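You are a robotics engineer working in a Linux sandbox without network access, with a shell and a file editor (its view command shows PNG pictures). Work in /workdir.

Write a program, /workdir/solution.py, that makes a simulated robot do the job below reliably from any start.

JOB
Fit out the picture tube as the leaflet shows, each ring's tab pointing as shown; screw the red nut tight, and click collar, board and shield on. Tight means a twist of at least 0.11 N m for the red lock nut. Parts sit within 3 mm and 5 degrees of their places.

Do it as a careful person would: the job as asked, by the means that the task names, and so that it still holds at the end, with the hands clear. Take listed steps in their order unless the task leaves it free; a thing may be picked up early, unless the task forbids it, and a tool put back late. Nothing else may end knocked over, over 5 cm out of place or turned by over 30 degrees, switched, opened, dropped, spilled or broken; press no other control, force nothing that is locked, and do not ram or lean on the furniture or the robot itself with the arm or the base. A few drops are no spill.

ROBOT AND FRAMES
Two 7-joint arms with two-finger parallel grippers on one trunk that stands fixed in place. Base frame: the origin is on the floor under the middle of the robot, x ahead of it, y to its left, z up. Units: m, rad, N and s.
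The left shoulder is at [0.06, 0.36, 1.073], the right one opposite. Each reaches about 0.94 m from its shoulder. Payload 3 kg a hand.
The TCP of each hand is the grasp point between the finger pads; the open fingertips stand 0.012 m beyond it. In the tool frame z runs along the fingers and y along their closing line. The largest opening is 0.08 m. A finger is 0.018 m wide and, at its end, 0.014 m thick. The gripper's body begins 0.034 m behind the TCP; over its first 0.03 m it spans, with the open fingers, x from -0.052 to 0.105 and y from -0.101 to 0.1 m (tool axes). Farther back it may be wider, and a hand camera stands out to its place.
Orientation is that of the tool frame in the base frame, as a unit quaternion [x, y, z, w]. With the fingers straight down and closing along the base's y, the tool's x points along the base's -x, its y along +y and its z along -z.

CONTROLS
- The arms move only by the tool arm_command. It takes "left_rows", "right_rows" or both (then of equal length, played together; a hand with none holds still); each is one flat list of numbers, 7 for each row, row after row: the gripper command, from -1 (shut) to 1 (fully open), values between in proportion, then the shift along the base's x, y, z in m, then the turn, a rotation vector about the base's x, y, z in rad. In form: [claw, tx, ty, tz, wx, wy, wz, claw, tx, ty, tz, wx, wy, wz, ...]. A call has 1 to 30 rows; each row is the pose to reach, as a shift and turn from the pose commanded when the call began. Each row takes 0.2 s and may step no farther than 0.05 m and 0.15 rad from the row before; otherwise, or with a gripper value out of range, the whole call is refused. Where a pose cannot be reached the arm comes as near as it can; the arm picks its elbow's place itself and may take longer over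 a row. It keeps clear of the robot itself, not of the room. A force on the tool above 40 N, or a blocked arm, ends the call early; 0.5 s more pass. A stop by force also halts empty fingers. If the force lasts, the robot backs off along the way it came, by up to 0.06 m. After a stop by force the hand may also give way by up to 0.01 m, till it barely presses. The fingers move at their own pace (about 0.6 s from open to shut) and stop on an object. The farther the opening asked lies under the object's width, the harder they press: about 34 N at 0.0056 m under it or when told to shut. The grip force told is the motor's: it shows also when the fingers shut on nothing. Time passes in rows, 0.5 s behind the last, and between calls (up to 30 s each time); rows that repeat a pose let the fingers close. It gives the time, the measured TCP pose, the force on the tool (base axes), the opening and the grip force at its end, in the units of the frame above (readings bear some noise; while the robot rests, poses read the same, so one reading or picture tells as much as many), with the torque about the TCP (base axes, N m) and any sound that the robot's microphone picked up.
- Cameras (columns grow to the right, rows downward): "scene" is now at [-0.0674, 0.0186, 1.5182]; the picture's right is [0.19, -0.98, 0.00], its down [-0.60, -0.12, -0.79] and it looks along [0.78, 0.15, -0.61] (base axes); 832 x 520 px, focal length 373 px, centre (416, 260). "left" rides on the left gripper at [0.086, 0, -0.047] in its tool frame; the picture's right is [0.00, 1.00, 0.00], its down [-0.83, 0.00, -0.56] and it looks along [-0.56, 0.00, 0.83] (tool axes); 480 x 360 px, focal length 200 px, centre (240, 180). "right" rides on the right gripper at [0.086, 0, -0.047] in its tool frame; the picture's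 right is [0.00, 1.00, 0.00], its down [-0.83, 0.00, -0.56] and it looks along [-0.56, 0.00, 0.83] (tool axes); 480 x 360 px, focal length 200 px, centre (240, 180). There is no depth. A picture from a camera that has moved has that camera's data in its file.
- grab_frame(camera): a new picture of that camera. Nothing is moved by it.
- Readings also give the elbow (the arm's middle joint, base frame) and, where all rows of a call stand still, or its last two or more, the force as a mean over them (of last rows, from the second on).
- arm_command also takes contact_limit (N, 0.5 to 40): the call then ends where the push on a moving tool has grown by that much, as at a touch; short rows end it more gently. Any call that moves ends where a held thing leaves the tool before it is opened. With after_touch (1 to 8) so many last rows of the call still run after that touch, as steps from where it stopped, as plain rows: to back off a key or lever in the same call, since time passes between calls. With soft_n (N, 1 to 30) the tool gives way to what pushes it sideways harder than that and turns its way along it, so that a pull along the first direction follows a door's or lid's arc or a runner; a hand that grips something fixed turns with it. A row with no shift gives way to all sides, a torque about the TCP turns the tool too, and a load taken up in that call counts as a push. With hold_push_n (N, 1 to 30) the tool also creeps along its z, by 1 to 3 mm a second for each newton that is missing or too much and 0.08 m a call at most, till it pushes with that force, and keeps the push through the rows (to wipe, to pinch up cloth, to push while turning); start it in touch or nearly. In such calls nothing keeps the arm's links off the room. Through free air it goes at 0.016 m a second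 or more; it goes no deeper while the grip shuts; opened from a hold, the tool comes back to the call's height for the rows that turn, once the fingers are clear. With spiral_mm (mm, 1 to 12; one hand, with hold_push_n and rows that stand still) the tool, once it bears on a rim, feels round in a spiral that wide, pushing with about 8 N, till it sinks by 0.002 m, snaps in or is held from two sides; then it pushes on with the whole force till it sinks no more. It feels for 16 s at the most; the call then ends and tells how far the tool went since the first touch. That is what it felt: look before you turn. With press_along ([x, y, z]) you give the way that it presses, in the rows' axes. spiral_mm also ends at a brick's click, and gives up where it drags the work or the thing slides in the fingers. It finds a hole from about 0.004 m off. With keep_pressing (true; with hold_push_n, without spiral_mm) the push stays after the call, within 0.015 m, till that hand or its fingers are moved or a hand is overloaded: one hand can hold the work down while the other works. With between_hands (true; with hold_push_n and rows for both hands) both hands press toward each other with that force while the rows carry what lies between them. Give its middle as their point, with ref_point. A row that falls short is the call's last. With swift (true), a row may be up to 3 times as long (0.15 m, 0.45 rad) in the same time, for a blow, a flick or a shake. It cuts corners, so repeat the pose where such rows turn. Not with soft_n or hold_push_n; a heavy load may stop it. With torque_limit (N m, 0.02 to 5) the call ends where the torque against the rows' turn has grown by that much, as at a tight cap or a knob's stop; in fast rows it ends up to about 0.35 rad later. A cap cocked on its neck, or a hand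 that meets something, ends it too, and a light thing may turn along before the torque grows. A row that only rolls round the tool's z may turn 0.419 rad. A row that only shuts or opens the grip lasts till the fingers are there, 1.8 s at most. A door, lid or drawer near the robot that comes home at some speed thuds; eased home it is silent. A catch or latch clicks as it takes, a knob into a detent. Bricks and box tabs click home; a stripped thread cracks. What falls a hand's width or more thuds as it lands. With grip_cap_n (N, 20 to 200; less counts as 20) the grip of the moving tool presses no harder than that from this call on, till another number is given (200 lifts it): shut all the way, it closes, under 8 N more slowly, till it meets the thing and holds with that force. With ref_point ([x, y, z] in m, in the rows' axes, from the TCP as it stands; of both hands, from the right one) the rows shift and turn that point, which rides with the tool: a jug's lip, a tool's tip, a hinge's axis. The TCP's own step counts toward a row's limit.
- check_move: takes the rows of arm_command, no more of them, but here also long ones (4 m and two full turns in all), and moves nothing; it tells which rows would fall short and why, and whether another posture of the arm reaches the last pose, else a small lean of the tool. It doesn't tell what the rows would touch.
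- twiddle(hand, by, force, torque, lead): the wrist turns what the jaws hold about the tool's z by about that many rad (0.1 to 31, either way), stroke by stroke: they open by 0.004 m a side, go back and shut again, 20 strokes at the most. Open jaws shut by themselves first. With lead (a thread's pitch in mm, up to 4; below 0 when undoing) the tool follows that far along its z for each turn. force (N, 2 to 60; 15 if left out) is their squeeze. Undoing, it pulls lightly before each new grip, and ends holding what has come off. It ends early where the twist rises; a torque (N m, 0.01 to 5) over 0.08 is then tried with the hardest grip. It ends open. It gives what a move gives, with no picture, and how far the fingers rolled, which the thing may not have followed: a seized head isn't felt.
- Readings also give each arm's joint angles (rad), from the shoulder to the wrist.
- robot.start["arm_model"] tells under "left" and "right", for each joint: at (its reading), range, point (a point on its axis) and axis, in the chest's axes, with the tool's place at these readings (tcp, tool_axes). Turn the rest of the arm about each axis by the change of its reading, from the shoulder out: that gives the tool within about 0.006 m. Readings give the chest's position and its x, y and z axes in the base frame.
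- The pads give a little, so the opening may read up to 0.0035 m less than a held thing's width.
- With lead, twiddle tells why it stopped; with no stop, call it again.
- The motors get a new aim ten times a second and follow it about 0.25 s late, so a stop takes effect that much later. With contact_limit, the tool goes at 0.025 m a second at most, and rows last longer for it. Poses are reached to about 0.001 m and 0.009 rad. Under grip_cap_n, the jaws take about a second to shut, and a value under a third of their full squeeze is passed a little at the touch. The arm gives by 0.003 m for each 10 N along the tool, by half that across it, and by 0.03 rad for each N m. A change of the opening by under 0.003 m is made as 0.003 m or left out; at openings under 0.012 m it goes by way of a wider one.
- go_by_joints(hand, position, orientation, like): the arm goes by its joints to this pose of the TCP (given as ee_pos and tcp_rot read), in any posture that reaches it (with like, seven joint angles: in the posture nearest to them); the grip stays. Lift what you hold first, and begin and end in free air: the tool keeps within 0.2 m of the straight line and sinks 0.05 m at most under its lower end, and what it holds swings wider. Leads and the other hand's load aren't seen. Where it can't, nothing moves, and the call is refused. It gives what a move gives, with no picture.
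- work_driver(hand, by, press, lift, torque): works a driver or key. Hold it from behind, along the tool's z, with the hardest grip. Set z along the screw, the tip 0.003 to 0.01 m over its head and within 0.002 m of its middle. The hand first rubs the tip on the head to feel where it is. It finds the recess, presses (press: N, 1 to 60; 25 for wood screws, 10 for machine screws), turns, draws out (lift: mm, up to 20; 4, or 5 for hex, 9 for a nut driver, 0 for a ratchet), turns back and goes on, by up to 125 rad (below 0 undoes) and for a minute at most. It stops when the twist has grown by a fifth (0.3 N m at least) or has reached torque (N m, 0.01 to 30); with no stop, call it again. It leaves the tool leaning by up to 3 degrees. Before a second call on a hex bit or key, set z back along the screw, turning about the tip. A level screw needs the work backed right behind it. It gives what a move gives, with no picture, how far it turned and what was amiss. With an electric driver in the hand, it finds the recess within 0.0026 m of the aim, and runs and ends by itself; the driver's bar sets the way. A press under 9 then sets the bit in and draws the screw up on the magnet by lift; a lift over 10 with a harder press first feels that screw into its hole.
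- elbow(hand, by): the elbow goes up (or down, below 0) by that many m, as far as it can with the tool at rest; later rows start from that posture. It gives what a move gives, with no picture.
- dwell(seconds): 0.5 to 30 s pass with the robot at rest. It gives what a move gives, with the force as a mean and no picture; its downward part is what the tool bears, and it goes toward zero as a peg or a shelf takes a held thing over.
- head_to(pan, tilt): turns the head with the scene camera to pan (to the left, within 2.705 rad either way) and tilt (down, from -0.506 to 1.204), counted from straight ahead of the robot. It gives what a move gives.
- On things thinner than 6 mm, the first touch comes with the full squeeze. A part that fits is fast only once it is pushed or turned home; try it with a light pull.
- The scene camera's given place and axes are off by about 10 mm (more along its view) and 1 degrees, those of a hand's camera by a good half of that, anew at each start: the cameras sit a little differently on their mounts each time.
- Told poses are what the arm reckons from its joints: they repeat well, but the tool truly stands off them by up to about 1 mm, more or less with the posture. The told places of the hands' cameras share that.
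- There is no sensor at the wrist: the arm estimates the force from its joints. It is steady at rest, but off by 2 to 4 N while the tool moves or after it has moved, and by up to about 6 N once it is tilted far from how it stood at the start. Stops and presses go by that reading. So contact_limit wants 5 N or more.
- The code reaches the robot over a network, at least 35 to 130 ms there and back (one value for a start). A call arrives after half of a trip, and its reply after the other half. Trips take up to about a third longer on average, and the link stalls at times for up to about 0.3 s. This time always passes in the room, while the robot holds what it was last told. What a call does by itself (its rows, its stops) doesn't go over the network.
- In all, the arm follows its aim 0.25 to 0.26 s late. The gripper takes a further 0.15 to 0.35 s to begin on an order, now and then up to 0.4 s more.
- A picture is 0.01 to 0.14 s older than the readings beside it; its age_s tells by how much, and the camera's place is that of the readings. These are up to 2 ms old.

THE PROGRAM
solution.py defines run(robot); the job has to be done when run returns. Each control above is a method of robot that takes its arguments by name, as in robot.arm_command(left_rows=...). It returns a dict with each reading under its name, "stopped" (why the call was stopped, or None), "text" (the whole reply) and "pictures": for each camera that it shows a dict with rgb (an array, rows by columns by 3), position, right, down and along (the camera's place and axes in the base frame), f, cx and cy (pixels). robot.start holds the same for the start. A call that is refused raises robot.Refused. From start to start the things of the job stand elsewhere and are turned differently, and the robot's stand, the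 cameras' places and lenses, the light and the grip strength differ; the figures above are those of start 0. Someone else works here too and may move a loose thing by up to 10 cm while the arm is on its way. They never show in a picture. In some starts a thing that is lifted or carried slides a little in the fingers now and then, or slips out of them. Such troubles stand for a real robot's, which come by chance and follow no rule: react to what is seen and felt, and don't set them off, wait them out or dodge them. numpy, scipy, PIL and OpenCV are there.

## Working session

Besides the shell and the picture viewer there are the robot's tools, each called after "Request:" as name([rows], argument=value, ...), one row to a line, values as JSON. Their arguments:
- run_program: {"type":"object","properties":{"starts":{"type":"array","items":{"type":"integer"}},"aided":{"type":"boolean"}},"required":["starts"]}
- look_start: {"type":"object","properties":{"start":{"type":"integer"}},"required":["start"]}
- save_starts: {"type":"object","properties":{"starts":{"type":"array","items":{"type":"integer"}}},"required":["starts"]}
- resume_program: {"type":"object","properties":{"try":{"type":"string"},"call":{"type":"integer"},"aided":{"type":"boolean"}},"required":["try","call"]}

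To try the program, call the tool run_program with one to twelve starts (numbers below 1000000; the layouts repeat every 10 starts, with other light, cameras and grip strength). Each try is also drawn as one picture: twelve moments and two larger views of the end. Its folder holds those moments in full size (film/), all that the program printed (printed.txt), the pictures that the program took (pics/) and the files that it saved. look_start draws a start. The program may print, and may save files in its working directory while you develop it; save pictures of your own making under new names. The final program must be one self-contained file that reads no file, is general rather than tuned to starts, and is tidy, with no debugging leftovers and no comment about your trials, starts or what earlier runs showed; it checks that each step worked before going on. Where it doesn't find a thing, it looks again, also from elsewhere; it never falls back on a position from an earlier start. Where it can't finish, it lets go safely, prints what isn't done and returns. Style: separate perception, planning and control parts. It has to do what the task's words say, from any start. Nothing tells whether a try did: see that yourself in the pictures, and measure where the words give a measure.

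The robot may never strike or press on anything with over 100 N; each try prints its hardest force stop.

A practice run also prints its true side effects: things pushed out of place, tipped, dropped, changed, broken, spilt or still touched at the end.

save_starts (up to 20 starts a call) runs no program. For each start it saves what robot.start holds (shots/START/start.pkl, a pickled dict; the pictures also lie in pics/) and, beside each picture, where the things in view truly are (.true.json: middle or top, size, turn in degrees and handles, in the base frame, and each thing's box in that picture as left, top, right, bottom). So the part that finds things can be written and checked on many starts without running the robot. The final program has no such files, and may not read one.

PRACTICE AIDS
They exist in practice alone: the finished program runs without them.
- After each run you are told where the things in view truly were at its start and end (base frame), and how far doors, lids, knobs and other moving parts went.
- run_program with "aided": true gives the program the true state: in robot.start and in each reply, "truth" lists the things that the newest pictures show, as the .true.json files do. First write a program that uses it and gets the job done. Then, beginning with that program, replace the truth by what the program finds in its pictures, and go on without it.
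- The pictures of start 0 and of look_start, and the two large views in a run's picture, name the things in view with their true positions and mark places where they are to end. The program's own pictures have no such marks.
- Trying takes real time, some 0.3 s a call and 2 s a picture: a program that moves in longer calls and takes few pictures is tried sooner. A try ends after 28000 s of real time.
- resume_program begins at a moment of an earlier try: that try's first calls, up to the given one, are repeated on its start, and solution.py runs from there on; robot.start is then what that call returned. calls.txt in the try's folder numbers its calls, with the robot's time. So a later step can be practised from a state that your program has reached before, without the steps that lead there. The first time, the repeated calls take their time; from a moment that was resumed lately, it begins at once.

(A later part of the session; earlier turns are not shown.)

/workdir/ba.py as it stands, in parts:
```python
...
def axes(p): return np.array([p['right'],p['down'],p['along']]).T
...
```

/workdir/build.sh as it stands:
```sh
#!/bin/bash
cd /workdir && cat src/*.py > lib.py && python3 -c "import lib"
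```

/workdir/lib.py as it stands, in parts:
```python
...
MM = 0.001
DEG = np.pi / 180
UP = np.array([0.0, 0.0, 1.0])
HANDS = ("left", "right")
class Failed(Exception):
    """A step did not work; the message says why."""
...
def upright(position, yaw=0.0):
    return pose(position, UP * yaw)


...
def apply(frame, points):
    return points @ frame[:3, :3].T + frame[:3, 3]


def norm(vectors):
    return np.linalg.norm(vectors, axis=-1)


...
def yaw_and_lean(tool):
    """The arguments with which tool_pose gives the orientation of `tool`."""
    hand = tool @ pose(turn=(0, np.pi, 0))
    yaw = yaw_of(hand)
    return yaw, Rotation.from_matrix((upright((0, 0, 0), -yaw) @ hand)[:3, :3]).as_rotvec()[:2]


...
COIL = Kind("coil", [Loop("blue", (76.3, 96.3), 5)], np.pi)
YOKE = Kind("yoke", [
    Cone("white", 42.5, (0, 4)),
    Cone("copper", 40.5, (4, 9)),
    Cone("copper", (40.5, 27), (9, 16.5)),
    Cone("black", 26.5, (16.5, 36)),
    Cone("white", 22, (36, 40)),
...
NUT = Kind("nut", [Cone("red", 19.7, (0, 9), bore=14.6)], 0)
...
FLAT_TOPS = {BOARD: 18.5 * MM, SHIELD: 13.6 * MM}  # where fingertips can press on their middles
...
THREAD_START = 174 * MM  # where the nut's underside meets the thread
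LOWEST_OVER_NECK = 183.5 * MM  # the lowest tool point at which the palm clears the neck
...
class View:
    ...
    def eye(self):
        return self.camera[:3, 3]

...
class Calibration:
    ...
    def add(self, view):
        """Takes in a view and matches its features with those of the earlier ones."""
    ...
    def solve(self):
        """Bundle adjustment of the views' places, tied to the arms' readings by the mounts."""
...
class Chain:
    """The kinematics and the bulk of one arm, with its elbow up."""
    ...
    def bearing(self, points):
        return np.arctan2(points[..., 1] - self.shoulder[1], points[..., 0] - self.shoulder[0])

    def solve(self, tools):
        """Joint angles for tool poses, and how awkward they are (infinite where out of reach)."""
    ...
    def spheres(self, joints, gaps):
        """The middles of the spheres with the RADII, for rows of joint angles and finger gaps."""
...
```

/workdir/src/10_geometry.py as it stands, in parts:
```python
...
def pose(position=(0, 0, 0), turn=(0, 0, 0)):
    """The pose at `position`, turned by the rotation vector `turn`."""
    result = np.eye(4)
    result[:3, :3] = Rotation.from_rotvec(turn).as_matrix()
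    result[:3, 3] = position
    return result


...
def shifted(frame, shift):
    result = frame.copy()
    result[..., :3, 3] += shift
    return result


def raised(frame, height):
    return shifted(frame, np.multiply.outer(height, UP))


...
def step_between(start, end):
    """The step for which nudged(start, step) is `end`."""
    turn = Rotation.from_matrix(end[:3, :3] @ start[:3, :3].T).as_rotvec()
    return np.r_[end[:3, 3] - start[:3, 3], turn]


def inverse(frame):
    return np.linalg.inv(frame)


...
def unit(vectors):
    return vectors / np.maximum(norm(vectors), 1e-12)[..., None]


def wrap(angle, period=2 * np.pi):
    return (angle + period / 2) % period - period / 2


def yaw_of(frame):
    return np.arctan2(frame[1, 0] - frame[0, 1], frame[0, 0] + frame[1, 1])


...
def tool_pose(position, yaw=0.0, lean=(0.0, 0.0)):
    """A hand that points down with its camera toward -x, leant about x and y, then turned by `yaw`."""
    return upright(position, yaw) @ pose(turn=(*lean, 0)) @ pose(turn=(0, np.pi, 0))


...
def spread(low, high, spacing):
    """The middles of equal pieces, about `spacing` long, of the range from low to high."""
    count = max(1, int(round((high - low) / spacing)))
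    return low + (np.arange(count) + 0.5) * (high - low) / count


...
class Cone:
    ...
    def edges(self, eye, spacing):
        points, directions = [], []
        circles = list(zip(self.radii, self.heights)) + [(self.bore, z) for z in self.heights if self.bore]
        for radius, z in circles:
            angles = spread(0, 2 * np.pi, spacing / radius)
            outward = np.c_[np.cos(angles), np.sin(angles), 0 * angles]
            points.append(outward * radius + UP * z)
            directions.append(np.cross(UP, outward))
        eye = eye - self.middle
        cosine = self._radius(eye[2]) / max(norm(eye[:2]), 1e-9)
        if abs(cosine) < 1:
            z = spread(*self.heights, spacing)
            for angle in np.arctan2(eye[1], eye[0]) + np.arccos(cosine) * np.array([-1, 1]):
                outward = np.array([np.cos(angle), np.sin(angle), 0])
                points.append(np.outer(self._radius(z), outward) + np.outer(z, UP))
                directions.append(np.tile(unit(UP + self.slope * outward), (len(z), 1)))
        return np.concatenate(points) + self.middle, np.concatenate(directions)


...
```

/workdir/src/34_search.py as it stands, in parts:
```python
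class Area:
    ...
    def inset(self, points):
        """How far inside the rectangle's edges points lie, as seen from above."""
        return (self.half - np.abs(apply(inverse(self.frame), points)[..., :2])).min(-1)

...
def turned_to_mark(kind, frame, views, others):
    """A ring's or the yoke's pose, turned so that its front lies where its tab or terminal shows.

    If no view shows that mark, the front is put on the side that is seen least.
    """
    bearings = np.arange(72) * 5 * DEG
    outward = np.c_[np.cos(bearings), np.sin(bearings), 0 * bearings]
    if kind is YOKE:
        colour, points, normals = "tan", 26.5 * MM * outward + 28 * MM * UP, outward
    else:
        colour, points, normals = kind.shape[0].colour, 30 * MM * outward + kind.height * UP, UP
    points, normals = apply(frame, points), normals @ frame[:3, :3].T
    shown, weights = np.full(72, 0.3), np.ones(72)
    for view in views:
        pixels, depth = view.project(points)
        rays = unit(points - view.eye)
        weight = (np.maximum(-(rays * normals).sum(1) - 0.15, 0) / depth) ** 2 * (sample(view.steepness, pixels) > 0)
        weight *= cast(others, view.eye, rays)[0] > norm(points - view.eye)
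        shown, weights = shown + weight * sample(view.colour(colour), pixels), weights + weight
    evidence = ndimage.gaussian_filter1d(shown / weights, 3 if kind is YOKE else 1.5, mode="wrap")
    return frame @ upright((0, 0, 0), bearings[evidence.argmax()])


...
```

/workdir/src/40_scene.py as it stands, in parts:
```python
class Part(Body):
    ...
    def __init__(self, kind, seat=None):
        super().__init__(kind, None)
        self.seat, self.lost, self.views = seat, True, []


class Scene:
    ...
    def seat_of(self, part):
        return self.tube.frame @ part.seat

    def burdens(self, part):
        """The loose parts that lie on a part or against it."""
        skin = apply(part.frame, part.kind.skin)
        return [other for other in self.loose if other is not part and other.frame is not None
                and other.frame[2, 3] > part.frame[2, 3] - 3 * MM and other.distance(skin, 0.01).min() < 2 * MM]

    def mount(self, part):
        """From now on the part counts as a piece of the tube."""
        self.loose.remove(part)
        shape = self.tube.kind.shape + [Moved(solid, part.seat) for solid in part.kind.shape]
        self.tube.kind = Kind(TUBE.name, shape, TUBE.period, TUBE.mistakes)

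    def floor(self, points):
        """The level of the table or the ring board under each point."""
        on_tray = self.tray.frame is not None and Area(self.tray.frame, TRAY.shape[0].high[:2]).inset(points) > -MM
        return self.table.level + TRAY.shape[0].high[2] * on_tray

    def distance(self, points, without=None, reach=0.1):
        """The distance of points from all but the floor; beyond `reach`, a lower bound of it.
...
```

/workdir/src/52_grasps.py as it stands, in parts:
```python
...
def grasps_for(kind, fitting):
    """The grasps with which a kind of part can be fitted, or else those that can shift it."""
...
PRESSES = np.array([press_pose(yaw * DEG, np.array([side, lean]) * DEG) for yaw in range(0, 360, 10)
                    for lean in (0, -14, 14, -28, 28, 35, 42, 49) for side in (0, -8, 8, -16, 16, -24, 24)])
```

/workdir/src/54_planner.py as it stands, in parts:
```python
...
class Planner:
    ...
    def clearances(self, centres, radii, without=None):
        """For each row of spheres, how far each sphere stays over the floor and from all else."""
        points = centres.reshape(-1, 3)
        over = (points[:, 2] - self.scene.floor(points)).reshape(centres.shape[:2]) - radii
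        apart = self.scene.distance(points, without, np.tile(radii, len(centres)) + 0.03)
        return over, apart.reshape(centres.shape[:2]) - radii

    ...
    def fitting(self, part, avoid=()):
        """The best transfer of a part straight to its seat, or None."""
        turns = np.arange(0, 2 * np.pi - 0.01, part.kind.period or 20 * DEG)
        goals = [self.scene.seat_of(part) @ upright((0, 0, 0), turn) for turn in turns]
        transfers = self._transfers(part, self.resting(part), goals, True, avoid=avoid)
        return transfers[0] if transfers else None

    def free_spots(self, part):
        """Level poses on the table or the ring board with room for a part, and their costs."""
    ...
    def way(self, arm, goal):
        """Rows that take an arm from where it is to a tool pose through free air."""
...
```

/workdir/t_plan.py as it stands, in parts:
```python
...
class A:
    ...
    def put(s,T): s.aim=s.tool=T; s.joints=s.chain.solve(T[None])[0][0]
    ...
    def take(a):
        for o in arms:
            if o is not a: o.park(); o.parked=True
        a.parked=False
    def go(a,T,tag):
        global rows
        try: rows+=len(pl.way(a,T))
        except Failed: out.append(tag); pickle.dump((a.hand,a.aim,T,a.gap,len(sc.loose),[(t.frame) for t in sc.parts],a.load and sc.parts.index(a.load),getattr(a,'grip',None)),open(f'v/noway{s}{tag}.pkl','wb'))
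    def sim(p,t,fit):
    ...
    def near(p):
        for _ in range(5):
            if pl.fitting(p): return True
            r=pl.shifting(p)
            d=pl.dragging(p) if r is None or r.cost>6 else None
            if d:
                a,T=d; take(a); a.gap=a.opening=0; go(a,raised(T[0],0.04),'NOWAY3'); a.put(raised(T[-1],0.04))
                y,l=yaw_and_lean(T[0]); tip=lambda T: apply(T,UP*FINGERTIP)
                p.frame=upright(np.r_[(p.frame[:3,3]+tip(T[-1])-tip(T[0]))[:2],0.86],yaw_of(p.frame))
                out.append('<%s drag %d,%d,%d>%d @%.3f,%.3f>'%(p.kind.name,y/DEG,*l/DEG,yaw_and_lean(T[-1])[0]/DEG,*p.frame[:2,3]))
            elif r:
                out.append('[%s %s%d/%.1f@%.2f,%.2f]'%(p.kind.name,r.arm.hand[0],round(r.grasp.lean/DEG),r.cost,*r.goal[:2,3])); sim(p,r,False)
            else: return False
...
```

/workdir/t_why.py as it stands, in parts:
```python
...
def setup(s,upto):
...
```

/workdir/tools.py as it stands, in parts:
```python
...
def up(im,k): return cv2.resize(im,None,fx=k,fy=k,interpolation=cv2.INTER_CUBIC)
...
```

```bash
cd /workdir; python3 - <<'E'
p='/workdir/src/54_planner.py'; s=open(p).read()
s=s.replace("skin = apply(part.frame, part.kind.skin)\n        return raised","skin = apply(part.frame, part.kind.skin - UP * part.kind.bottom)\n        return raised"); open(p,'w').write(s)
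p='/workdir/src/40_scene.py'; s=open(p).read()
old=s[s.index("        skin = apply(part.frame, part.kind.skin)\n"):s.index("    def mount(self")]
s=s.replace(old,'''        return [other for other in self.loose if other is not part and other.frame is not None
                and part.distance(apply(other.frame, other.kind.skin), 0.01).min() < 3 * MM
                and other.frame[2, 3] > part.frame[2, 3] - 3 * MM]

'''); open(p,'w').write(s)
E
./build.sh; cat > t.py <<'E'
from t_why import *
sc,arms,pl=setup(10,11); p=sc.parts[11]
pts,c=pl.free_spots(p); 
for k in range(30):
    b=c.argmin(); print(pts[b],round(c[b],2),end=' '); c=np.where(norm(pts-pts[b])<0.025,np.inf,c)
    f=p.frame; out=[]
    for yaw in (0,45,90,135):
        p.frame=upright(pts[b],yaw*DEG); t=pl.fitting(p); out.append(t and round(t.cost,1))
    p.frame=f; print(out)
    if k>14: break
def noway(s,tag):
    h,aim,T,gap,nl,frames,load,grip=pickle.load(open(f'v/noway{s}{tag}.pkl','rb'))
    sc,arms,pl=setup(s,12-nl)
    for t,f in zip(sc.parts,frames): t.frame=f
    a=arms[HANDS.index(h)]; a.put(aim); a.gap=a.opening=gap; a.load=None if load is None else sc.parts[load]; a.grip=grip
    print(s,tag,h,[(X[:3,3],np.r_[yaw_and_lean(X)]/DEG,a.chain.solve(X[None])) for X in(aim,T)])
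    old=pl._way_cost
    def wc(arm,tools):
        tools=np.array(tools); j,st=arm.chain.solve(tools); over,apart=pl.clearances(arm.chain.spheres(j,gap),Chain.RADII,arm.load)
        print('  ',len(tools),'inf at',np.flatnonzero(np.isinf(st)),'jump',np.abs(np.diff(j,axis=0)).max().round(2),'apart',apart.min().round(3),np.unravel_index(apart.argmin(),apart.shape),apart[0].min().round(3),apart[-1].min().round(3)); return old(arm,tools)
    pl._way_cost=wc
    try: pl.way(a,T)
    except Failed: pass
for x in((10,'NOWAY2'),(12,'NOWAY2'),(17,'NOWAY1'),(18,'NOWAY1'),(18,'NOWAY2')): noway(*x)
E
OMP_NUM_THREADS=1 python3 t.py | cut -c1-330
```

```text
[0.638 0.333 0.86 ] 1.25 [np.float64(1.7), np.float64(1.2), np.float64(1.3), np.float64(1.2)]
[0.608 0.333 0.86 ] 1.26 [np.float64(1.1), np.float64(1.2), np.float64(1.3), np.float64(1.3)]
[0.698 0.348 0.86 ] 1.27 [np.float64(1.8), np.float64(1.1), np.float64(1.2), np.float64(1.2)]
[0.667 0.348 0.86 ] 1.27 [np.float64(1.1), np.float64(1.1), np.float64(1.3), np.float64(1.2)]
[0.788 0.348 0.86 ] 1.28 [np.float64(1.1), np.float64(1.1), np.float64(2.5), np.float64(1.2)]
[0.728 0.363 0.86 ] 1.3 [np.float64(1.1), np.float64(1.1), np.float64(1.2), np.float64(1.2)]
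[0.758 0.363 0.86 ] 1.3 [np.float64(1.1), np.float64(1.1), np.float64(1.2), np.float64(1.2)]
[0.638 0.363 0.86 ] 1.31 [np.float64(1.1), np.float64(1.2), np.float64(1.3), np.float64(1.2)]
[0.608 0.363 0.86 ] 1.32 [np.float64(1.1), np.float64(1.2), np.float64(1.3), np.float64(1.3)]
[0.698 0.377 0.86 ] 1.33 [np.float64(1.1), np.float64(1.1), np.float64(1.2), np.float64(1.2)]
[0.667 0.377 0.86 ] 1.33 [np.float64(1.1), np.float64(1.1), np.float64(1.3), np.float64(1.2)]
[0.788 0.377 0.86 ] 1.33 [np.float64(1.1), np.float64(1.1), np.float64(1.2), np.float64(1.2)]
[0.728 0.392 0.86 ] 1.36 [np.float64(1.1), np.float64(1.1), np.float64(1.2), np.float64(1.2)]
[0.758 0.392 0.86 ] 1.36 [np.float64(1.1), np.float64(1.1), np.float64(1.2), np.float64(1.2)]
[0.638 0.392 0.86 ] 1.37 [np.float64(1.1), np.float64(1.2), np.float64(1.3), np.float64(1.2)]
[0.608 0.392 0.86 ] 1.37 [np.float64(1.1), np.float64(1.2), np.float64(1.3), np.float64(1.3)]
10 NOWAY2 left [(array([ 0.593, -0.258,  0.925]), array([-23.978,  -0.   , -10.   ]), (array([[ 0.873,  0.988,  0.   ,  0.956, -0.088,  1.043,  0.493]]), array([0.064]))), (array([0.787, 0.348, 0.916]), array([-53.978,  -0.   , -10.   ]), (array([[-0.009,  0.664,  0.   ,  1.535,  0.189,  0.85 , -1.07 ]]), array([0.])))]
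   17 inf at [] jump 0.2 apart -0.049 (np.int64(11), np.int64(1)) 0.033 0.03
   21 inf at [] jump 0.22 apart -0.023 (np.int64(13), np.int64(0)) 0.033 0.03
   25 inf at [] jump 0.19 apart -0.01 (np.int64(16), np.int64(120)) 0.033 0.03
   29 inf at [] jump 0.19 apart 0.03 (np.int64(12), np.int64(130)) 0.033 0.03
   31 inf at [] jump 0.19 apart 0.03 (np.int64(27), np.int64(0)) 0.033 0.03
   34 inf at [] jump 0.19 apart 0.03 (np.int64(33), np.int64(0)) 0.033 0.03
   21 inf at [] jump 0.3 apart -0.017 (np.int64(11), np.int64(97)) 0.033 0.03
   25 inf at [] jump 0.32 apart -0.006 (np.int64(13), np.int64(97)) 0.033 0.03
   29 inf at [] jump 0.3 apart 0.002 (np.int64(16), np.int64(141)) 0.033 0.03
   33 inf at [] jump 0.3 apart 0.03 (np.int64(29), np.int64(0)) 0.033 0.03
   35 inf at [] jump 0.32 apart 0.03 (np.int64(31), np.int64(0)) 0.033 0.03
   38 inf at [] jump 0.29 apart 0.03 (np.int64(37), np.int64(0)) 0.033 0.03
12 NOWAY2 left [(array([ 0.755, -0.18 ,  0.938]), array([139.652,   0.004,  31.989]), (array([[ 0.659,  1.042,  0.   ,  0.981,  0.045,  0.561, -3.218]]), array([0.456]))), (array([0.73 , 0.159, 1.098]), array([78.979, -0.034, 32.054]), (array([[0.149, 0.478, 0.   , 1.387, 0.575, 1.344, 1.375]]), array([0.])))]
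   41 inf at [12 13 14 15 16 17 18 19 20 21 22 23 24 25 26 27 28 29 30 31 32 33 34 35] jump 1.7 apart -0.065 (np.int64(33), np.int64(2)) 0.037 0.017
   43 inf at [13 14 15 16 17 18 19 20 21 22 23 24 25 26 27 28 29 30 31 32 33 34 35 36 37] jump 1.82 apart -0.072 (np.int64(35), np.int64(2)) 0.037 0.017
   45 inf at [14 15 16 17 18 19 20 21 22 23 24 25 26 27 28 29 30 31 32 33 34 35 36 37 38 39] jump 2.0 apart -0.066 (np.int64(37), np.int64(2)) 0.037 0.017
   47 inf at [15 16 17 18 19 20 21 22 23 24 25 26 27 28 29 30 31 32 33 34 35 36 37 38 39 40 41] jump 6.0 apart -0.063 (np.int64(38), np.int64(143)) 0.037 0.017
   51 inf at [16 17 18 19 20 21 22 23 24 25 26 27 28 29 30 31 32 33 34 35 36 37 38 39 40 41 42 43 44] jump 5.93 apart -0.061 (np.int64(41), np.int64(0)) 0.037 0.017
   53 inf at [16 17 18 19 20 21 22 23 24 25 26 27 28 29 30 31 32 33 34 35 36 37 38 39 40 41 42 43 44 45 46 47] jump 6.0 apart -0.058 (np.int64(43), np.int64(0)) 0.037 0.017
   47 inf at [3 4 5] jump 0.33 apart -0.003 (np.int64(29), np.int64(62)) 0.037 0.017
   49 inf at [28 29 30] jump 0.29 apart 0.001 (np.int64(30), np.int64(62)) 0.037 0.017
   51 inf at [27 28 29 30 31 32 33 34] jump 0.33 apart -0.017 (np.int64(32), np.int64(99)) 0.037 0.017
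   53 inf at [27 28 29 30 31 32 33 34 35 36 37] jump 0.3 apart -0.011 (np.int64(35), np.int64(7)) 0.037 0.017
   57 inf at [28 29 30 31 32 33 34 35 36 37 38 39 40 41] jump 1.54 apart -0.06 (np.int64(38), np.int64(1)) 0.037 0.017
   59 inf at [27 28 29 30 31 32 33 34 35 36 37 38 39 40 41 42 43 44] jump 6.05 apart -0.068 (np.int64(41), np.int64(144)) 0.037 0.017
17 NOWAY1 right [(array([ 0.526, -0.275,  1.164]), array([43.968,  0.039, -0.14 ]), (array([[ 0.18 , -0.275,  0.   ,  2.131,  0.002,  1.284, -0.588]]), array([0.]))), (array([ 0.836, -0.444,  0.927]), array([92.112,  0.015, 15.001]), (array([[-0.052,  0.915,  0.   ,  1.053, -0.285,  1.165, -1.548]]), array([0.001])))]
   12 inf at [] jump 0.19 apart -0.008 (np.int64(9), np.int64(4)) 0.075 0.011
   13 inf at [] jump 0.21 apart 0.0 (np.int64(8), np.int64(4)) 0.075 0.011
   14 inf at [] jump 0.2 apart 0.006 (np.int64(9), np.int64(4)) 0.075 0.011
   15 inf at [] jump 0.21 apart 0.002 (np.int64(10), np.int64(4)) 0.075 0.011
   17 inf at [] jump 0.22 apart 0.0 (np.int64(12), np.int64(4)) 0.075 0.011
   20 inf at [] jump 0.17 apart -0.003 (np.int64(15), np.int64(4)) 0.075 0.011
   18 inf at [] jump 0.26 apart -0.042 (np.int64(14), np.int64(4)) 0.075 0.011
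   19 inf at [] jump 0.28 apart -0.022 (np.int64(14), np.int64(4)) 0.075 0.011
   20 inf at [] jump 0.26 apart -0.006 (np.int64(14), np.int64(4)) 0.075 0.011
   21 inf at [] jump 0.27 apart 0.002 (np.int64(16), np.int64(4)) 0.075 0.011
   23 inf at [] jump 0.28 apart 0.0 (np.int64(18), np.int64(4)) 0.075 0.011
   26 inf at [] jump 0.25 apart -0.003 (np.int64(21), np.int64(4)) 0.075 0.011
18 NOWAY1 left [(array([0.4 , 0.36, 1.19]), array([ 0.,  0., -0.]), (array([[ 0.   , -0.697,  0.   ,  2.407, -0.   ,  1.432,  0.   ]]), array([0.002]))), (array([0.817, 0.503, 0.927]), array([-80.767,   0.   ,  -0.   ]), (array([[-0.187,  0.888,  0.   ,  1.087, -0.   ,  1.167, -1.597]]), array([0.])))]
   14 inf at [] jump 0.24 apart -0.004 (np.int64(11), np.int64(4)) 0.148 0.023
   16 inf at [] jump 0.25 apart -0.006 (np.int64(12), np.int64(4)) 0.148 0.023
   17 inf at [] jump 0.25 apart -0.014 (np.int64(11), np.int64(4)) 0.148 0.023
   18 inf at [] jump 0.27 apart -0.001 (np.int64(13), np.int64(4)) 0.148 0.023
   19 inf at [] jump 0.29 apart -0.005 (np.int64(14), np.int64(4)) 0.148 0.023
   23 inf at [] jump 0.24 apart -0.011 (np.int64(18), np.int64(4)) 0.148 0.023
   20 inf at [] jump 0.26 apart -0.006 (np.int64(17), np.int64(5)) 0.148 0.023
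   22 inf at [] jump 0.27 apart -0.019 (np.int64(17), np.int64(4)) 0.148 0.023
   22 inf at [] jump 0.26 apart -0.016 (np.int64(16), np.int64(4)) 0.148 0.023
   24 inf at [] jump 0.27 apart -0.001 (np.int64(19), np.int64(4)) 0.148 0.023
   25 inf at [] jump 0.29 apart -0.005 (np.int64(20), np.int64(4)) 0.148 0.023
   29 inf at [] jump 0.25 apart -0.011 (np.int64(24), np.int64(4)) 0.148 0.023
18 NOWAY2 left [(array([0.817, 0.503, 0.927]), array([-80.767,   0.   ,  -0.   ]), (array([[-0.187,  0.888,  0.   ,  1.087, -0.   ,  1.167, -1.597]]), array([0.]))), (array([0.672, 0.147, 1.105]), array([174.061,   0.057,   0.055]), (array([[ 0.334,  0.289,  0.   ,  1.597,  0.001,  1.254, -2.911]]), array([0.])))]
   15 inf at [] jump 0.11 apart 0.004 (np.int64(13), np.int64(122)) 0.023 0.028
   17 inf at [] jump 0.12 apart 0.007 (np.int64(15), np.int64(122)) 0.023 0.028
   19 inf at [] jump 0.11 apart 0.003 (np.int64(4), np.int64(4)) 0.023 0.028
   22 inf at [] jump 0.11 apart -0.001 (np.int64(4), np.int64(4)) 0.023 0.028
   25 inf at [] jump 0.1 apart -0.005 (np.int64(4), np.int64(4)) 0.023 0.028
   28 inf at [] jump 0.15 apart -0.011 (np.int64(4), np.int64(4)) 0.023 0.028
   21 inf at [] jump 0.26 apart -0.006 (np.int64(2), np.int64(5)) 0.023 0.028
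   23 inf at [] jump 0.27 apart -0.019 (np.int64(4), np.int64(4)) 0.023 0.028
   25 inf at [] jump 0.26 apart -0.016 (np.int64(5), np.int64(4)) 0.023 0.028
   28 inf at [] jump 0.27 apart -0.001 (np.int64(4), np.int64(4)) 0.023 0.028
   31 inf at [] jump 0.29 apart -0.005 (np.int64(4), np.int64(4)) 0.023 0.028
   34 inf at [] jump 0.25 apart -0.011 (np.int64(4), np.int64(4)) 0.023 0.028
```

```bash
cd /workdir; cat > src/54_planner.py <<'E'
class Transfer:
    """A plan to take a part with an arm and a grasp, and to bring it to the pose `goal`."""

    def __init__(self, arm, grasp, goal, cost):
        self.arm, self.grasp, self.goal, self.cost = arm, grasp, goal, cost


def line(start, end, step=0.04, winding=0):
    """The rows from one tool pose to another; `winding` adds full turns to the shortest way round."""
    (yaw, lean), (end_yaw, end_lean) = yaw_and_lean(start), yaw_and_lean(end)
    shift, turn = end[:3, 3] - start[:3, 3], wrap(end_yaw - yaw) + 2 * np.pi * winding
    count = int(max(norm(shift) / step, np.hypot(1.05 * turn, norm(end_lean - lean)) / 0.14)) + 1
    return [tool_pose(start[:3, 3] + k * shift, yaw + k * turn, lean + k * (end_lean - lean))
            for k in np.arange(1, count + 1) / count]


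class Planner:
    """Chooses grasps, viewpoints and ways that keep the arms in reach and clear of the scene."""

    def __init__(self, scene, arms):
        self.scene, self.arms = scene, arms

    def clearances(self, centres, radii, without=None):
        """For each row of spheres, how far each sphere stays over the floor and from all else."""
        points = centres.reshape(-1, 3)
        over = (points[:, 2] - self.scene.floor(points)).reshape(centres.shape[:2]) - radii
        apart = self.scene.distance(points, without, np.tile(radii, len(centres)) + 0.03)
        return over, apart.reshape(centres.shape[:2]) - radii

    def rest_pose(self, arm):
        """Where an idle hand waits."""
        return tool_pose(np.r_[arm.chain.shoulder[:2] + (0.34, 0), self.scene.table.level + 0.33])

    def rate(self, arm, tools, gaps, without=None, lifts=(0.0, 0.05), costs=0.0, most=150):
        """The cost of each tool pose with the way up from it; infinite if out of reach or in collision.

        Only the `most` poses that are easiest to reach are looked at closely.
        """
        tools = np.asarray(tools)
        costs, gaps = np.array(np.broadcast_to(costs, len(tools))), np.broadcast_to(gaps, len(tools))
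        wrists = tools[:, :3, 3] - 0.2 * tools[:, :3, 2]
        costs[norm(wrists - arm.chain.shoulder) > 0.82] = np.inf
        for other in self.arms:
            costs[(norm(wrists[:, :2] - self.rest_pose(other)[:2, 3]) < 0.3) & (other is not arm)] = np.inf
        wanted = np.where(Chain.RADII > 0.02, 20 * MM, 7 * MM)
        for lift in lifts:
            chosen = np.flatnonzero(np.isfinite(costs))
            if len(chosen):
                joints, strain = arm.chain.solve(raised(tools[chosen], lift))
                costs[chosen] += strain / len(lifts)
                best = np.argsort(costs[chosen])[:most]
                costs[np.delete(chosen, best)] = np.inf
                chosen, joints = chosen[best], joints[best]
                over, apart = self.clearances(arm.chain.spheres(joints, gaps[chosen]), Chain.RADII, without)
                crowding = 3 * np.maximum(1 - apart / wanted, 0).max(1) ** 2
                clear = (apart.min(1) > 0.7 * MM) & ((over - 3 * MM * (Chain.RADII > 0)).min(1) > -0.3 * MM)
                costs[chosen] += np.where(clear, crowding, np.inf)
        return costs

    def resting(self, part):
        """A part's pose, lifted out of the floor if it was seen slightly too low."""
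        skin = apply(part.frame, part.kind.skin - UP * part.kind.bottom)
        return raised(part.frame, np.clip((self.scene.floor(skin) - skin[:, 2]).max(), 0, 4 * MM))

    def release_pose(self, kind, goal, grasp_tool):
        """The tool pose at which a part bound for its seat `goal` is let go."""
        tool = goal @ grasp_tool
        lowest = self.scene.tube.frame[2, 3] + (0.085 if kind is COIL else LOWEST_OVER_NECK)
        if kind is NUT:
            tool = raised(tool, self.scene.tube.frame[2, 3] + THREAD_START - goal[2, 3])
        return raised(tool, max(lowest - tool[2, 3], 0))

    def hover_height(self, kind, seat):
        """How far over its seat a part is lined up."""
        top = self.scene.tube.frame[2, 3] + self.scene.tube.kind.height
        return top - seat[2, 3] + {COIL: 0.055, YOKE: 0.02}.get(kind, 0.012)

    def _transfers(self, arm, part, goals, fitting, goal_costs=0.0):
        """The ways in which an arm can bring a part to one of the `goals`."""
        frame, grasps = self.resting(part), grasps_for(part.kind, fitting)
        costs = self.rate(arm, [frame @ grasp.approach for grasp in grasps], [grasp.opening for grasp in grasps],
                          part, costs=[grasp.cost + 2 * part.misses.count(grasp) for grasp in grasps], most=400)
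        best = [i for i in np.argsort(costs)[:60 if fitting else 14] if np.isfinite(costs[i])]
        pairs = list(itertools.product([grasps[i] for i in best], goals))
        if not pairs:
            return []
        costs = np.add.outer(costs[best] + 0.4 * arm.parked, np.broadcast_to(goal_costs, len(goals))).ravel()
        costs += [0.15 * abs(wrap(yaw_of(goal) - yaw_of(frame))) for _, goal in pairs]
        tools = [self.release_pose(part.kind, goal, grasp.tool) if fitting else goal @ grasp.tool for grasp, goal in pairs]
        lift = self.hover_height(part.kind, goals[0]) if fitting else 0.05
        lift -= tools[0][2, 3] - (goals[0] @ pairs[0][0].tool)[2, 3]
        gaps = [grasp.width + 6 * MM if fitting else grasp.opening for grasp, _ in pairs]
        costs = self.rate(arm, tools, gaps, part, (0.0, lift), costs, most=300)
        return [Transfer(arm, *pair, cost) for pair, cost in zip(pairs, costs) if np.isfinite(cost)]

    def fitting(self, part):
        """The best transfer of a part straight to its seat, or None."""
        turns = np.arange(0, 2 * np.pi - 0.01, part.kind.period or 20 * DEG)
        goals = [self.scene.seat_of(part) @ upright((0, 0, 0), turn) for turn in turns]
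        transfers = [transfer for arm in self.arms for transfer in self._transfers(arm, part, goals, True)]
        return min(transfers, key=lambda transfer: transfer.cost, default=None)

    def free_spots(self, arm, part):
        """Poses on the table or the ring board at which an arm may set a part down, and their costs."""
        table, radius = self.scene.table, part.kind.radius
        points = apply(table.frame, np.array(list(itertools.product(*(spread(-h, h, 0.01) for h in table.half), [0]))))
        points = points[(table.inset(points) > radius + 0.02) & (apply(inverse(table.frame), points)[:, 0] < 0.06 - radius)]
        points[:, 2] = self.scene.floor(points)
        rim = [self.scene.floor(points + (radius + 3 * MM) * heading(angle)) for angle in np.arange(8) * np.pi / 4]
        room = self.scene.distance(points + 6 * MM * UP, part) - radius
        fitter = min(self.arms, key=lambda other: norm(self.scene.tube.frame[:3, 3] - other.chain.shoulder))
        stretch, own = (norm(points[:, :2] - some.chain.shoulder[:2]) for some in (fitter, arm))
        costs = (2 * np.maximum(1 - room / 0.05, 0) ** 2 + 2 * norm(points - part.frame[:3, 3])
                 + 40 * np.maximum(stretch - 0.74, 0) + 10 * np.maximum(own - 0.76, 0))
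        costs[(np.abs(rim - points[:, 2]).max(0) > MM) | (room < 6 * MM) | (stretch > 0.79) | (own > 0.88)] = np.inf
        spots = []
        while len(spots) < 24 and np.isfinite(costs.min()):
            best = costs.argmin()
            spots.append((points[best] + MM * UP, costs[best]))
            costs[norm(points - points[best]) < 0.025] = np.inf
        turns = yaw_of(part.frame) + np.arange(12) * 30 * DEG
        return [upright(point, turn) for point, _ in spots for turn in turns], [cost for _, cost in spots for _ in turns]

    def shifting(self, part, sake=None):
        """The best transfer of a part to a free spot from where it can be fitted, or None.

        It may be shifted for the `sake` of another part, which then has to be free for fitting.
        """
        transfers = []
        for arm in self.arms:
            goals, costs = self.free_spots(arm, part)
            transfers += self._transfers(arm, part, goals, False, costs)
        frame, tried, found = part.frame, [], []
        for transfer in sorted(transfers, key=lambda transfer: transfer.cost):
            if len(tried) < (8 if found else 40) and not any(transfer.goal is goal for goal in tried):
                tried.append(transfer.goal)
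                part.frame = transfer.goal
                sequel = self.fitting(sake or part)
                if sequel:
                    found.append((transfer.cost + sequel.cost, len(found), transfer))
        part.frame = frame
        return min(found)[2] if found else None

    def awkwardness(self, part, points):
        """How hard a part would be to take at these points of the table: far off, or hemmed in."""
        stretch = np.min([norm(points[:, :2] - arm.chain.shoulder[:2]) for arm in self.arms], 0)
        room = self.scene.distance(points + 0.055 * UP, part, 0.2)
        return 30 * np.maximum(stretch - 0.74, 0) + 8 * np.maximum(1 - room / 0.13, 0) ** 2

    def dragging(self, part):
        """A Drag that brings a flat part to an easier place, or None."""
        if part.kind not in FLAT_TOPS:
            return None
        foot = np.r_[part.frame[:2, 3], self.scene.table.level]
        shifts = np.array([length * heading(bearing * DEG)
                           for length in (0.02, 0.035, 0.05, 0.07, 0.1, 0.13) for bearing in range(0, 360, 12)])
        track = foot + np.multiply.outer(np.linspace(0, 1, 9), shifts)
        room = self.scene.distance(track.reshape(-1, 3) + 8 * MM * UP, part).reshape(track.shape[:2])
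        gain = self.awkwardness(part, foot[None]) - self.awkwardness(part, track[-1])
        useful = (gain > 0.3) & (room.min(0) > min(0.9 * part.kind.radius, room[0, 0] - 2 * MM))
        useful &= self.scene.table.inset(track[-1]) > part.kind.radius
        site, found = apply(self.resting(part), UP * FLAT_TOPS[part.kind]), []
        for arm in self.arms:
            starts = self.rate(arm, shifted(PRESSES, site), 0.0, part, (0.0, 0.04), most=700)
            drags = [Drag(arm, PRESSES[i], shifts[j], turn * DEG, starts[i] - 2 * gain[j] + abs(turn) / 60)
                     for i in np.argsort(starts)[:6] if np.isfinite(starts[i])
                     for j in np.flatnonzero(useful) for turn in (0, -20, 20, -40, 40)]
            for share in (1.0, 0.5, 0.25, 0.75):
                if drags:
                    costs = self.rate(arm, [drag.tool(site, share) for drag in drags], 0.0, part, (0.0,), most=3000)
                    for drag, cost in zip(drags, costs):
                        drag.cost += cost / 2
                    drags = [drag for drag in drags if np.isfinite(drag.cost)]
            found += drags
        return min(found, key=lambda drag: drag.cost, default=None)

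    def viewpoint(self, arm, point, distance, bearing, pitch):
        """A tool pose from which the camera sees a point, as near as may be to the wish.

        The camera is to look along `bearing`, `pitch` away from straight down.
        """
        camera = inverse(arm.tool) @ arm.camera
        changes = np.array(list(itertools.product(np.arange(-6, 6) * 30, (-10, 0, 12, 24), (1, 1.2, 1.45, 1.75))))
        tools = []
        for turn, flatter, farther in changes:
            tool = tool_pose(point, bearing + turn * DEG, (0, np.arccos(camera[2, 2]) - pitch - flatter * DEG))
            tools.append(tool @ pose(-camera[:3, 3] - distance * farther * camera[:3, 2]))
        costs = np.abs(changes[:, 0]) / 40 + np.abs(changes[:, 1]) / 25 + 3 * (changes[:, 2] - 1)
        costs = self.rate(arm, tools, arm.gap, arm.load, (-0.015, 0.02), costs, most=200)
        return tools[costs.argmin()] if np.isfinite(costs.min()) else None

    def _load_points(self, arm):
        """Points of the held part in the tool frame, also as they would hang if it drooped."""
        if arm.load is None:
            return np.zeros((0, 3))
        skin = arm.load.kind.skin
        points = apply(arm.grip, skin[::len(skin) // 50 + 1])
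        return np.r_[points, points + np.outer(0.25 * norm(points[:, :2]), UP)]

    def _way_cost(self, arm, tools):
        """The cost of a way (the first pose is its start); infinite if it is blocked."""
        tools = np.array(tools)
        joints, strain = arm.chain.solve(tools)
        if np.isinf(strain[3:]).any() or np.abs(np.diff(joints, axis=0)).max() > 0.7:
            return np.inf
        load = self._load_points(arm)
        centres = np.concatenate([arm.chain.spheres(joints, max(arm.gap, arm.opening)),
                                  load @ tools[:, :3, :3].transpose(0, 2, 1) + tools[:, None, :3, 3]], 1)
        radii = np.r_[Chain.RADII, np.zeros(len(load))]
        clear = np.minimum(*self.clearances(centres, radii, arm.load)).min(1)
        for other in self.arms:
            if other is not arm:
                theirs = other.chain.spheres(other.joints[None], other.gap)[0]
                apart = norm(centres[:, radii > 0.01, None] - theirs[Chain.RADII > 0.01]) - Chain.RADII[Chain.RADII > 0.01]
                clear = np.minimum(clear, (apart.min(2) - radii[radii > 0.01]).min(1) - 0.02)
        steps = np.arange(len(clear))
        ends = np.minimum(clear[0] + 4 * MM * steps, clear[-1] + 4 * MM * steps[::-1])
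        if (clear < np.minimum(12 * MM, ends - 6 * MM)).any():
            return np.inf
        return len(tools) + 12 * (np.maximum(1 - clear / 0.03, 0) ** 2).sum() + 0.5 * strain[3:].sum()

    def _detour(self, arm, tool, height, pull, side=0.0, rise=1.0, lean=1.0):
        """Two stops that lead away from a tool pose.

        The first lies the share `rise` of the way up to `height` over the table.  The second lies at
        that height, drawn in toward the shoulder and to the `side`, with that share of the lean.
        """
        climb = max(self.scene.table.level + height - tool[2, 3], 0)
        inward = unit((arm.chain.shoulder - tool[:3, 3]) * [1, 1, 0])
        tools = shifted(np.tile(raised(tool, rise * climb), (10, 1, 1)), np.outer(np.arange(10) * 0.02, inward))
        first = tools[np.argmin(arm.chain.solve(tools)[1] + 0.3 * np.arange(10))]
        position = first[:3, 3] + (1 - rise) * climb * UP + pull * inward + side * np.cross(UP, inward)
        yaw, tilt = yaw_and_lean(tool)
        return [first, tool_pose(position, yaw, lean * tilt)]

    def way(self, arm, goal):
        """Rows that take an arm from where it is to a tool pose through free air."""
        start = arm.aim
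        joints = arm.chain.solve(np.array([start, goal]))[0]
        turn = wrap(yaw_and_lean(goal)[0] - yaw_and_lean(start)[0])
        winding = round((np.diff(joints[:, 0] - joints[:, 6])[0] * arm.chain.axes[0, 2] - turn) / (2 * np.pi))
        plain = [[option] * 2 for option in itertools.product((0.0, 0.12, 0.2, 0.27, 0.33, 0.39), (0.0, 0.1))]
        random = np.random.default_rng(0).uniform((0.1, -0.03, -0.12, 0, 0), (0.42, 0.2, 0.12, 1, 1), (400, 2, 5))
        best, best_cost = None, np.inf
        for number, (leave, arrive) in enumerate([*plain, *random]):
            if best and number % 40 == len(plain) and best_cost < len(best) + 0.2 * number + 12:
                break
            stops = [start, *self._detour(arm, start, *leave), *self._detour(arm, goal, *arrive)[::-1], goal]
            rows = [row for leg, (first, second) in enumerate(zip(stops, stops[1:]))
                    if leg == 2 or norm(step_between(first, second)) > 1e-6
                    for row in line(first, second, winding=winding * (leg == 2))]
            cost = self._way_cost(arm, [start, *rows]) if len(rows) < best_cost else np.inf
            if cost < best_cost:
                best, best_cost = rows, cost
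        if best is None:
            raise Failed(f"the {arm.hand} arm has no free way")
        return best


E
python3 - <<'E'
p='/workdir/src/52_grasps.py'; s=open(p).read()
s+='''class Drag:
    """A plan to slide a part along the table under the shut fingertips, which also `turn` on the way."""

    def __init__(self, arm, press, shift, turn, cost):
        self.arm, self.press, self.shift, self.turn, self.cost = arm, press, shift, turn, cost

    def tool(self, site, share):
        """The tool pose after a share of the way; the fingertips bear a little behind `site`, lest the part tip."""
        return upright(site + share * self.shift - 4 * MM * unit(self.shift), share * self.turn) @ self.press


'''
open(p,'w').write(s)
p='/workdir/src/10_geometry.py'; s=open(p).read()
s=s.replace('''def wrap(''','''def heading(bearing):
    """The level unit vector with that bearing."""
    return np.stack([np.cos(bearing), np.sin(bearing), 0 * bearing], -1)


def wrap(''')
s=s.replace("outward = np.c_[np.cos(angles), np.sin(angles), 0 * angles]","outward = heading(angles)").replace("outward = np.array([np.cos(angle), np.sin(angle), 0])","outward = heading(angle)")
s=s.replace('''    result = np.eye(4)
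    result[:3, :3] = Rotation.from_rotvec(turn).as_matrix()
''','''    result = np.eye(4)
    result[:3, :3] = cv2.Rodrigues(np.array(turn, float))[0]
''')
open(p,'w').write(s)
p='/workdir/src/34_search.py'; s=open(p).read()
s=s.replace("outward = np.c_[np.cos(bearings), np.sin(bearings), 0 * bearings]","outward = heading(bearings)"); open(p,'w').write(s)
p='/workdir/src/40_scene.py'; s=open(p).read()
s=s.replace("self.seat, self.lost, self.views = seat, True, []","self.seat, self.lost, self.views, self.misses = seat, True, [], []"); open(p,'w').write(s)
p='/workdir/t_plan.py'; s=open(p).read()
s=s.replace("a,T=d; take(a)","a=d.arm; site=apply(pl.resting(p),UP*FLAT_TOPS[p.kind]); T=[d.tool(site,0),d.tool(site,1)]; take(a)")
open(p,'w').write(s)
E
export OMP_NUM_THREADS=1; ./build.sh; (python3 t_plan.py 10 11 12 13 14 > /tmp/a.txt 2>&1 & python3 t_plan.py 15 16 17 18 19 >/tmp/b.txt 2>&1; wait); cat /tmp/a.txt /tmp/b.txt
```

```text
10 21 490 [yoke1 (array([-0.013,  0.006]), np.float64(0.1))] coi:l0/0.5 <board drag 119,-24,48>80 @0.861,0.198> [board l-25/5.5@0.80,0.37] yok:l0/1.9 pur:l18/1.3 spa:l25/1.7 gre:l18/1.2 spa:l18/1.2 yel:l18/1.4 spa:l18/1.1 [nut r0/1.3@0.64,-0.05] nut:l0/1.0 col:l-18/2.9 boa:l0/0.2 [shield r0/1.9@0.64,-0.05] shi:l0/1.5
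11 12 428 coi:l0/0.4 yok:l0/1.8 pur:l18/1.4 spa:l18/1.1 gre:l18/1.1 spa:l18/1.2 yel:l18/1.3 spa:l18/1.1 nut:l25/2.5 col:l-10/2.1 boa:l0/0.3 [shield r0/1.7@0.63,-0.02] shi:l0/1.5
12 18 486 [yoke1 (array([-0.01 , -0.002]), np.float64(0.2))] coi:l0/1.4 <board drag 59,-24,13>59 @0.828,0.319> [board l0/1.0@0.79,0.47] yok:l0/1.8 pur:l-18/1.3 spa:l32/2.3 gre:l18/1.2 spa:l-18/1.5 yel:l-18/1.4 spa:l-18/1.1 [nut r0/0.8@0.60,-0.10] nut:l0/1.0 col:l-18/3.4 boa:l0/0.0 shi:l0/2.5
13 15 467 coi:l0/0.3 <board drag -160,-24,48>-160 @0.817,0.396> [yoke l-49/6.8@0.73,0.25] yok:l0/1.8 pur:r-18/2.0 spa:r-10/1.9 gre:r-18/1.1 spa:r-10/1.8 yel:r18/1.4 spa:r18/1.1 nut:r-10/1.0 col:r0/1.4 boa:l0/1.2 [shield r18/4.6@0.68,0.22] shi:l0/1.6
14 15 482 [yoke1 (array([-0.009, -0.002]), np.float64(0.2))] coi:l0/0.6 <board drag 130,0,48>90 @0.807,0.242> [board l15/1.1@0.79,0.35] yok:l0/2.1 pur:l18/1.4 spa:r18/1.7 gre:r18/1.8 spa:r18/1.3 yel:r-18/1.6 spa:r18/1.3 nut:r-18/1.0 col:r-10/2.6 boa:l0/0.4 shi:l0/1.2
15 14 440 coi:l0/0.3 yok:l0/1.8 pur:l18/1.1 spa:r18/1.6 gre:r-18/1.4 spa:r18/1.2 yel:r18/1.6 spa:r-18/1.1 nut:r-18/1.0 col:r-10/2.4 boa:l0/0.9 [shield r0/0.6@0.59,-0.12] shi:l0/2.7
16 18 528 [yoke1 (array([0.004, 0.002]), np.float64(0.1))] coi:l0/0.6 [board l15/0.6@0.76,0.50] yok:l0/2.0 pur:l18/1.3 spa:l18/1.1 gre:l18/1.1 spa:l18/1.3 yel:l-18/1.6 spa:l18/1.1 nut:r-10/1.3 col:r-10/2.2 boa:l0/0.6 [shield l10/1.1@0.55,0.00] shi:l0/1.3
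17 15 482 coi:r0/0.4 [board r15/3.9@0.73,-0.12] yok:r10/2.1 pur:r18/1.4 spa:r18/1.1 gre:r18/1.2 spa:r18/1.1 yel:r18/1.5 spa:r18/1.1 nut:r10/0.9 col:r10/2.5 boa:r0/0.4 [shield r18/2.7@0.67,-0.10] shi:r0/1.1
18 16 541 [yoke1 (array([0.009, 0.006]), np.float64(0.3))] coi:l0/0.6 <board drag -140,0,41>-100 @0.843,0.430> yok:l0/2.2 pur:l18/1.3 spa:r18/1.6 gre:r18/1.6 spa:r18/1.2 yel:r18/1.5 spa:r18/1.2 nut:r-10/1.1 col:r-10/2.2 boa:l0/0.8 [shield l18/1.6@0.61,0.33] shi:l0/1.2
19 14 430 coi:l0/0.4 [yoke l-49/4.8@0.80,0.37] yok:l0/2.0 pur:l18/1.4 spa:l18/1.1 gre:l18/1.1 spa:l18/1.5 yel:l18/1.4 spa:l-10/1.8 nut:l32/3.2 col:l-18/2.8 boa:l0/0.5 shi:l0/1.2
```

```bash
cd /workdir; ls runs; cut -c1-330 runs/015_start1/printed.txt | tail -50
```

```text
002_start4
003_start1
004_start1
005_start1
006_start1
007_start1
008_start1
009_start1
010_start1
011_start1
012_start1
013_start10
013_start11
013_start12
013_start13
013_start14
013_start15
013_start16
013_start17
013_start18
013_start19
014_start10
014_start11
014_start12
014_start13
014_start14
014_start15
014_start16
014_start19
015_start1
016_start1
   X ['time: 327.7', 'fingers rolled: 0.14', 'strokes: 2', 'stopped: the twist at the wrist rose to the torque asked for'] [0.7274, 0.1947, 1.0455] [1.6, 1.8, -0.2]
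0.22 [('nut', -45.0), ('yellow', -4.0), ('green', -94.0), ('purple', 176.0), ('yoke', -94.0), ('tube', -94.0)]
   X ['time: 341.4', 'fingers rolled: 0.14', 'strokes: 2', 'stopped: the twist at the wrist rose to the torque asked for'] [0.7267, 0.1945, 1.0457] [1.9, 0.7, -0.4]
0.32 [('nut', -46.0), ('yellow', -2.0), ('green', -92.0), ('purple', 178.0), ('yoke', -92.0), ('tube', -94.0)]
   X ['time: 367.2', 'fingers rolled: 2.007', 'strokes: 3'] [0.7277, 0.1959, 1.0464] [1.1, 1.1, -0.3]
0.45 [('nut', -52.0), ('yellow', -5.0), ('green', -95.0), ('purple', 175.0), ('yoke', -95.0), ('tube', -94.0)]
   X ['time: 384.1', 'fingers rolled: 2.007', 'strokes: 2'] [0.7275, 0.1952, 1.0472] [2.2, 0.9, -0.4]
0.65 [('nut', -53.0), ('yellow', -6.0), ('green', -95.0), ('purple', 175.0), ('yoke', -95.0), ('tube', -94.0)]
   X ['time: 407.9', 'fingers rolled: 2.007', 'strokes: 2'] [0.728, 0.1953, 1.0474] [1.2, 1.2, 0.0]
0.9 [('nut', -53.0), ('yellow', -6.0), ('green', -96.0), ('purple', 175.0), ('yoke', -96.0), ('tube', -94.0)]
   T brown neck board [0.726, 0.195, 1.107] -94.0 0 [1.096, 1.119]
l  err[ 0.   0.2 18.1] [0.7277 0.1952 1.0881] F [2.2, -0.6, -2.1] gap 0.055 36.4 ["stopped in row 9 (left hand): the force on the tool changed by as much as was asked; the commanded pose now lies on the row's line, as far along as th"]
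   X ['time: 426.2', 'stopped in row 9 (left hand): the force on the tool changed by as much as was asked; the commanded pose now li'] [0.7277, 0.1952, 1.0881] [2.2, -0.6, -2.1]
   X ['time: 428.8', 'heard: snap'] [0.7286, 0.1953, 1.0788] [2.7, 0.1, 27.9]
   T brown neck board [0.728, 0.195, 1.076] -93.0 0 [1.065, 1.088]
raw -1 0
   X ['time: 429.8'] [0.7286, 0.1953, 1.0787] [2.8, 0.0, 27.9]
raw -1 0.002
   X ['time: 430.7'] [0.7286, 0.1952, 1.0786] [2.8, -0.1, 24.7]
raw 0.85 0
   X ['time: 432.9'] [0.7286, 0.1952, 1.0786] [0.3, -1.7, -0.6]
raw 0.85 0.01
   X ['time: 433.9'] [0.7272, 0.195, 1.0732] [0.5, 0.0, 0.2]
raw 0.85 0.04
   X ['time: 434.8'] [0.7272, 0.195, 1.1139] [0.8, -0.4, 1.2]
r  err[-0.6 -0.9 11.6] [ 0.6334 -0.0059  0.8846] F [-0.1, -2.5, 2.0] gap 0.0273 36.8 ["stopped in row 9 (right hand): the force on the tool changed by as much as was asked; the commanded pose now lies on the row's line, as far along as t"]
   T tin shield [0.634, -0.004, 0.875] -86.0 0 [0.868, 0.881]
l  err[ 0.5 -1.1  2.7] [ 0.6345 -0.0051  0.8882] F [0.9, -0.1, 1.4] gap 0.0398 0.1 ["stopped in row 7 (left hand): the force on the tool changed by as much as was asked; the commanded pose now lies on the row's line, as far along as th"]
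   T tin shield [0.734, 0.196, 1.108] -94.0 0 [1.101, 1.115]
l  err[-0.5  0.7 18.1] [0.7342 0.1963 1.1031] F [0.2, -1.2, 2.5] gap 0.0273 37.1 ["stopped in row 6 (left hand): the force on the tool changed by as much as was asked; the commanded pose now lies on the row's line, as far along as th"]
   X ['time: 466.9', 'stopped in row 6 (left hand): the force on the tool changed by as much as was asked; the commanded pose now li'] [0.7342, 0.1963, 1.1031] [0.2, -1.2, 2.5]
   T tin shield [0.734, 0.196, 1.09] -94.0 0 [1.084, 1.097]
   X ['time: 474.0', 'the left tool went since the first touch: [0.0001, -0.0015, -0.0025]', 'stopped in row 10 (left hand): it sank and bears again, or is held from two sides; the commanded pose is now t'] [0.7343, 0.1948, 1.1005] [0.5, -1.3, 1.9]
   T tin shield [0.734, 0.195, 1.088] -93.0 0 [1.081, 1.095]
   X ['time: 476.6', 'heard: snap'] [0.734, 0.1952, 1.0983] [-5.9, 1.0, 27.2]
   T tin shield [0.734, 0.195, 1.087] -93.0 0 [1.08, 1.093]
l  err[  0.9  -0.5 -15.7] [0.7349 0.1947 1.1426] F [2.0, -0.3, -0.1] gap 0.0362 0.1 []
   T tin shield [0.734, 0.195, 1.087] -93.0 0 [1.08, 1.093]
r  err[  27.9   -0.6 -110.7] [ 0.5279 -0.2506  1.0893] F [1.5, 0.0, 0.1] gap 0.0404 0.1 ['the right forearm leant on something, up to 42 N', 'stops so far: 1', 'stopped in row 12 (right hand): the arm was blocked (forearm on something outside); the commanded pose is now the measured one']
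```

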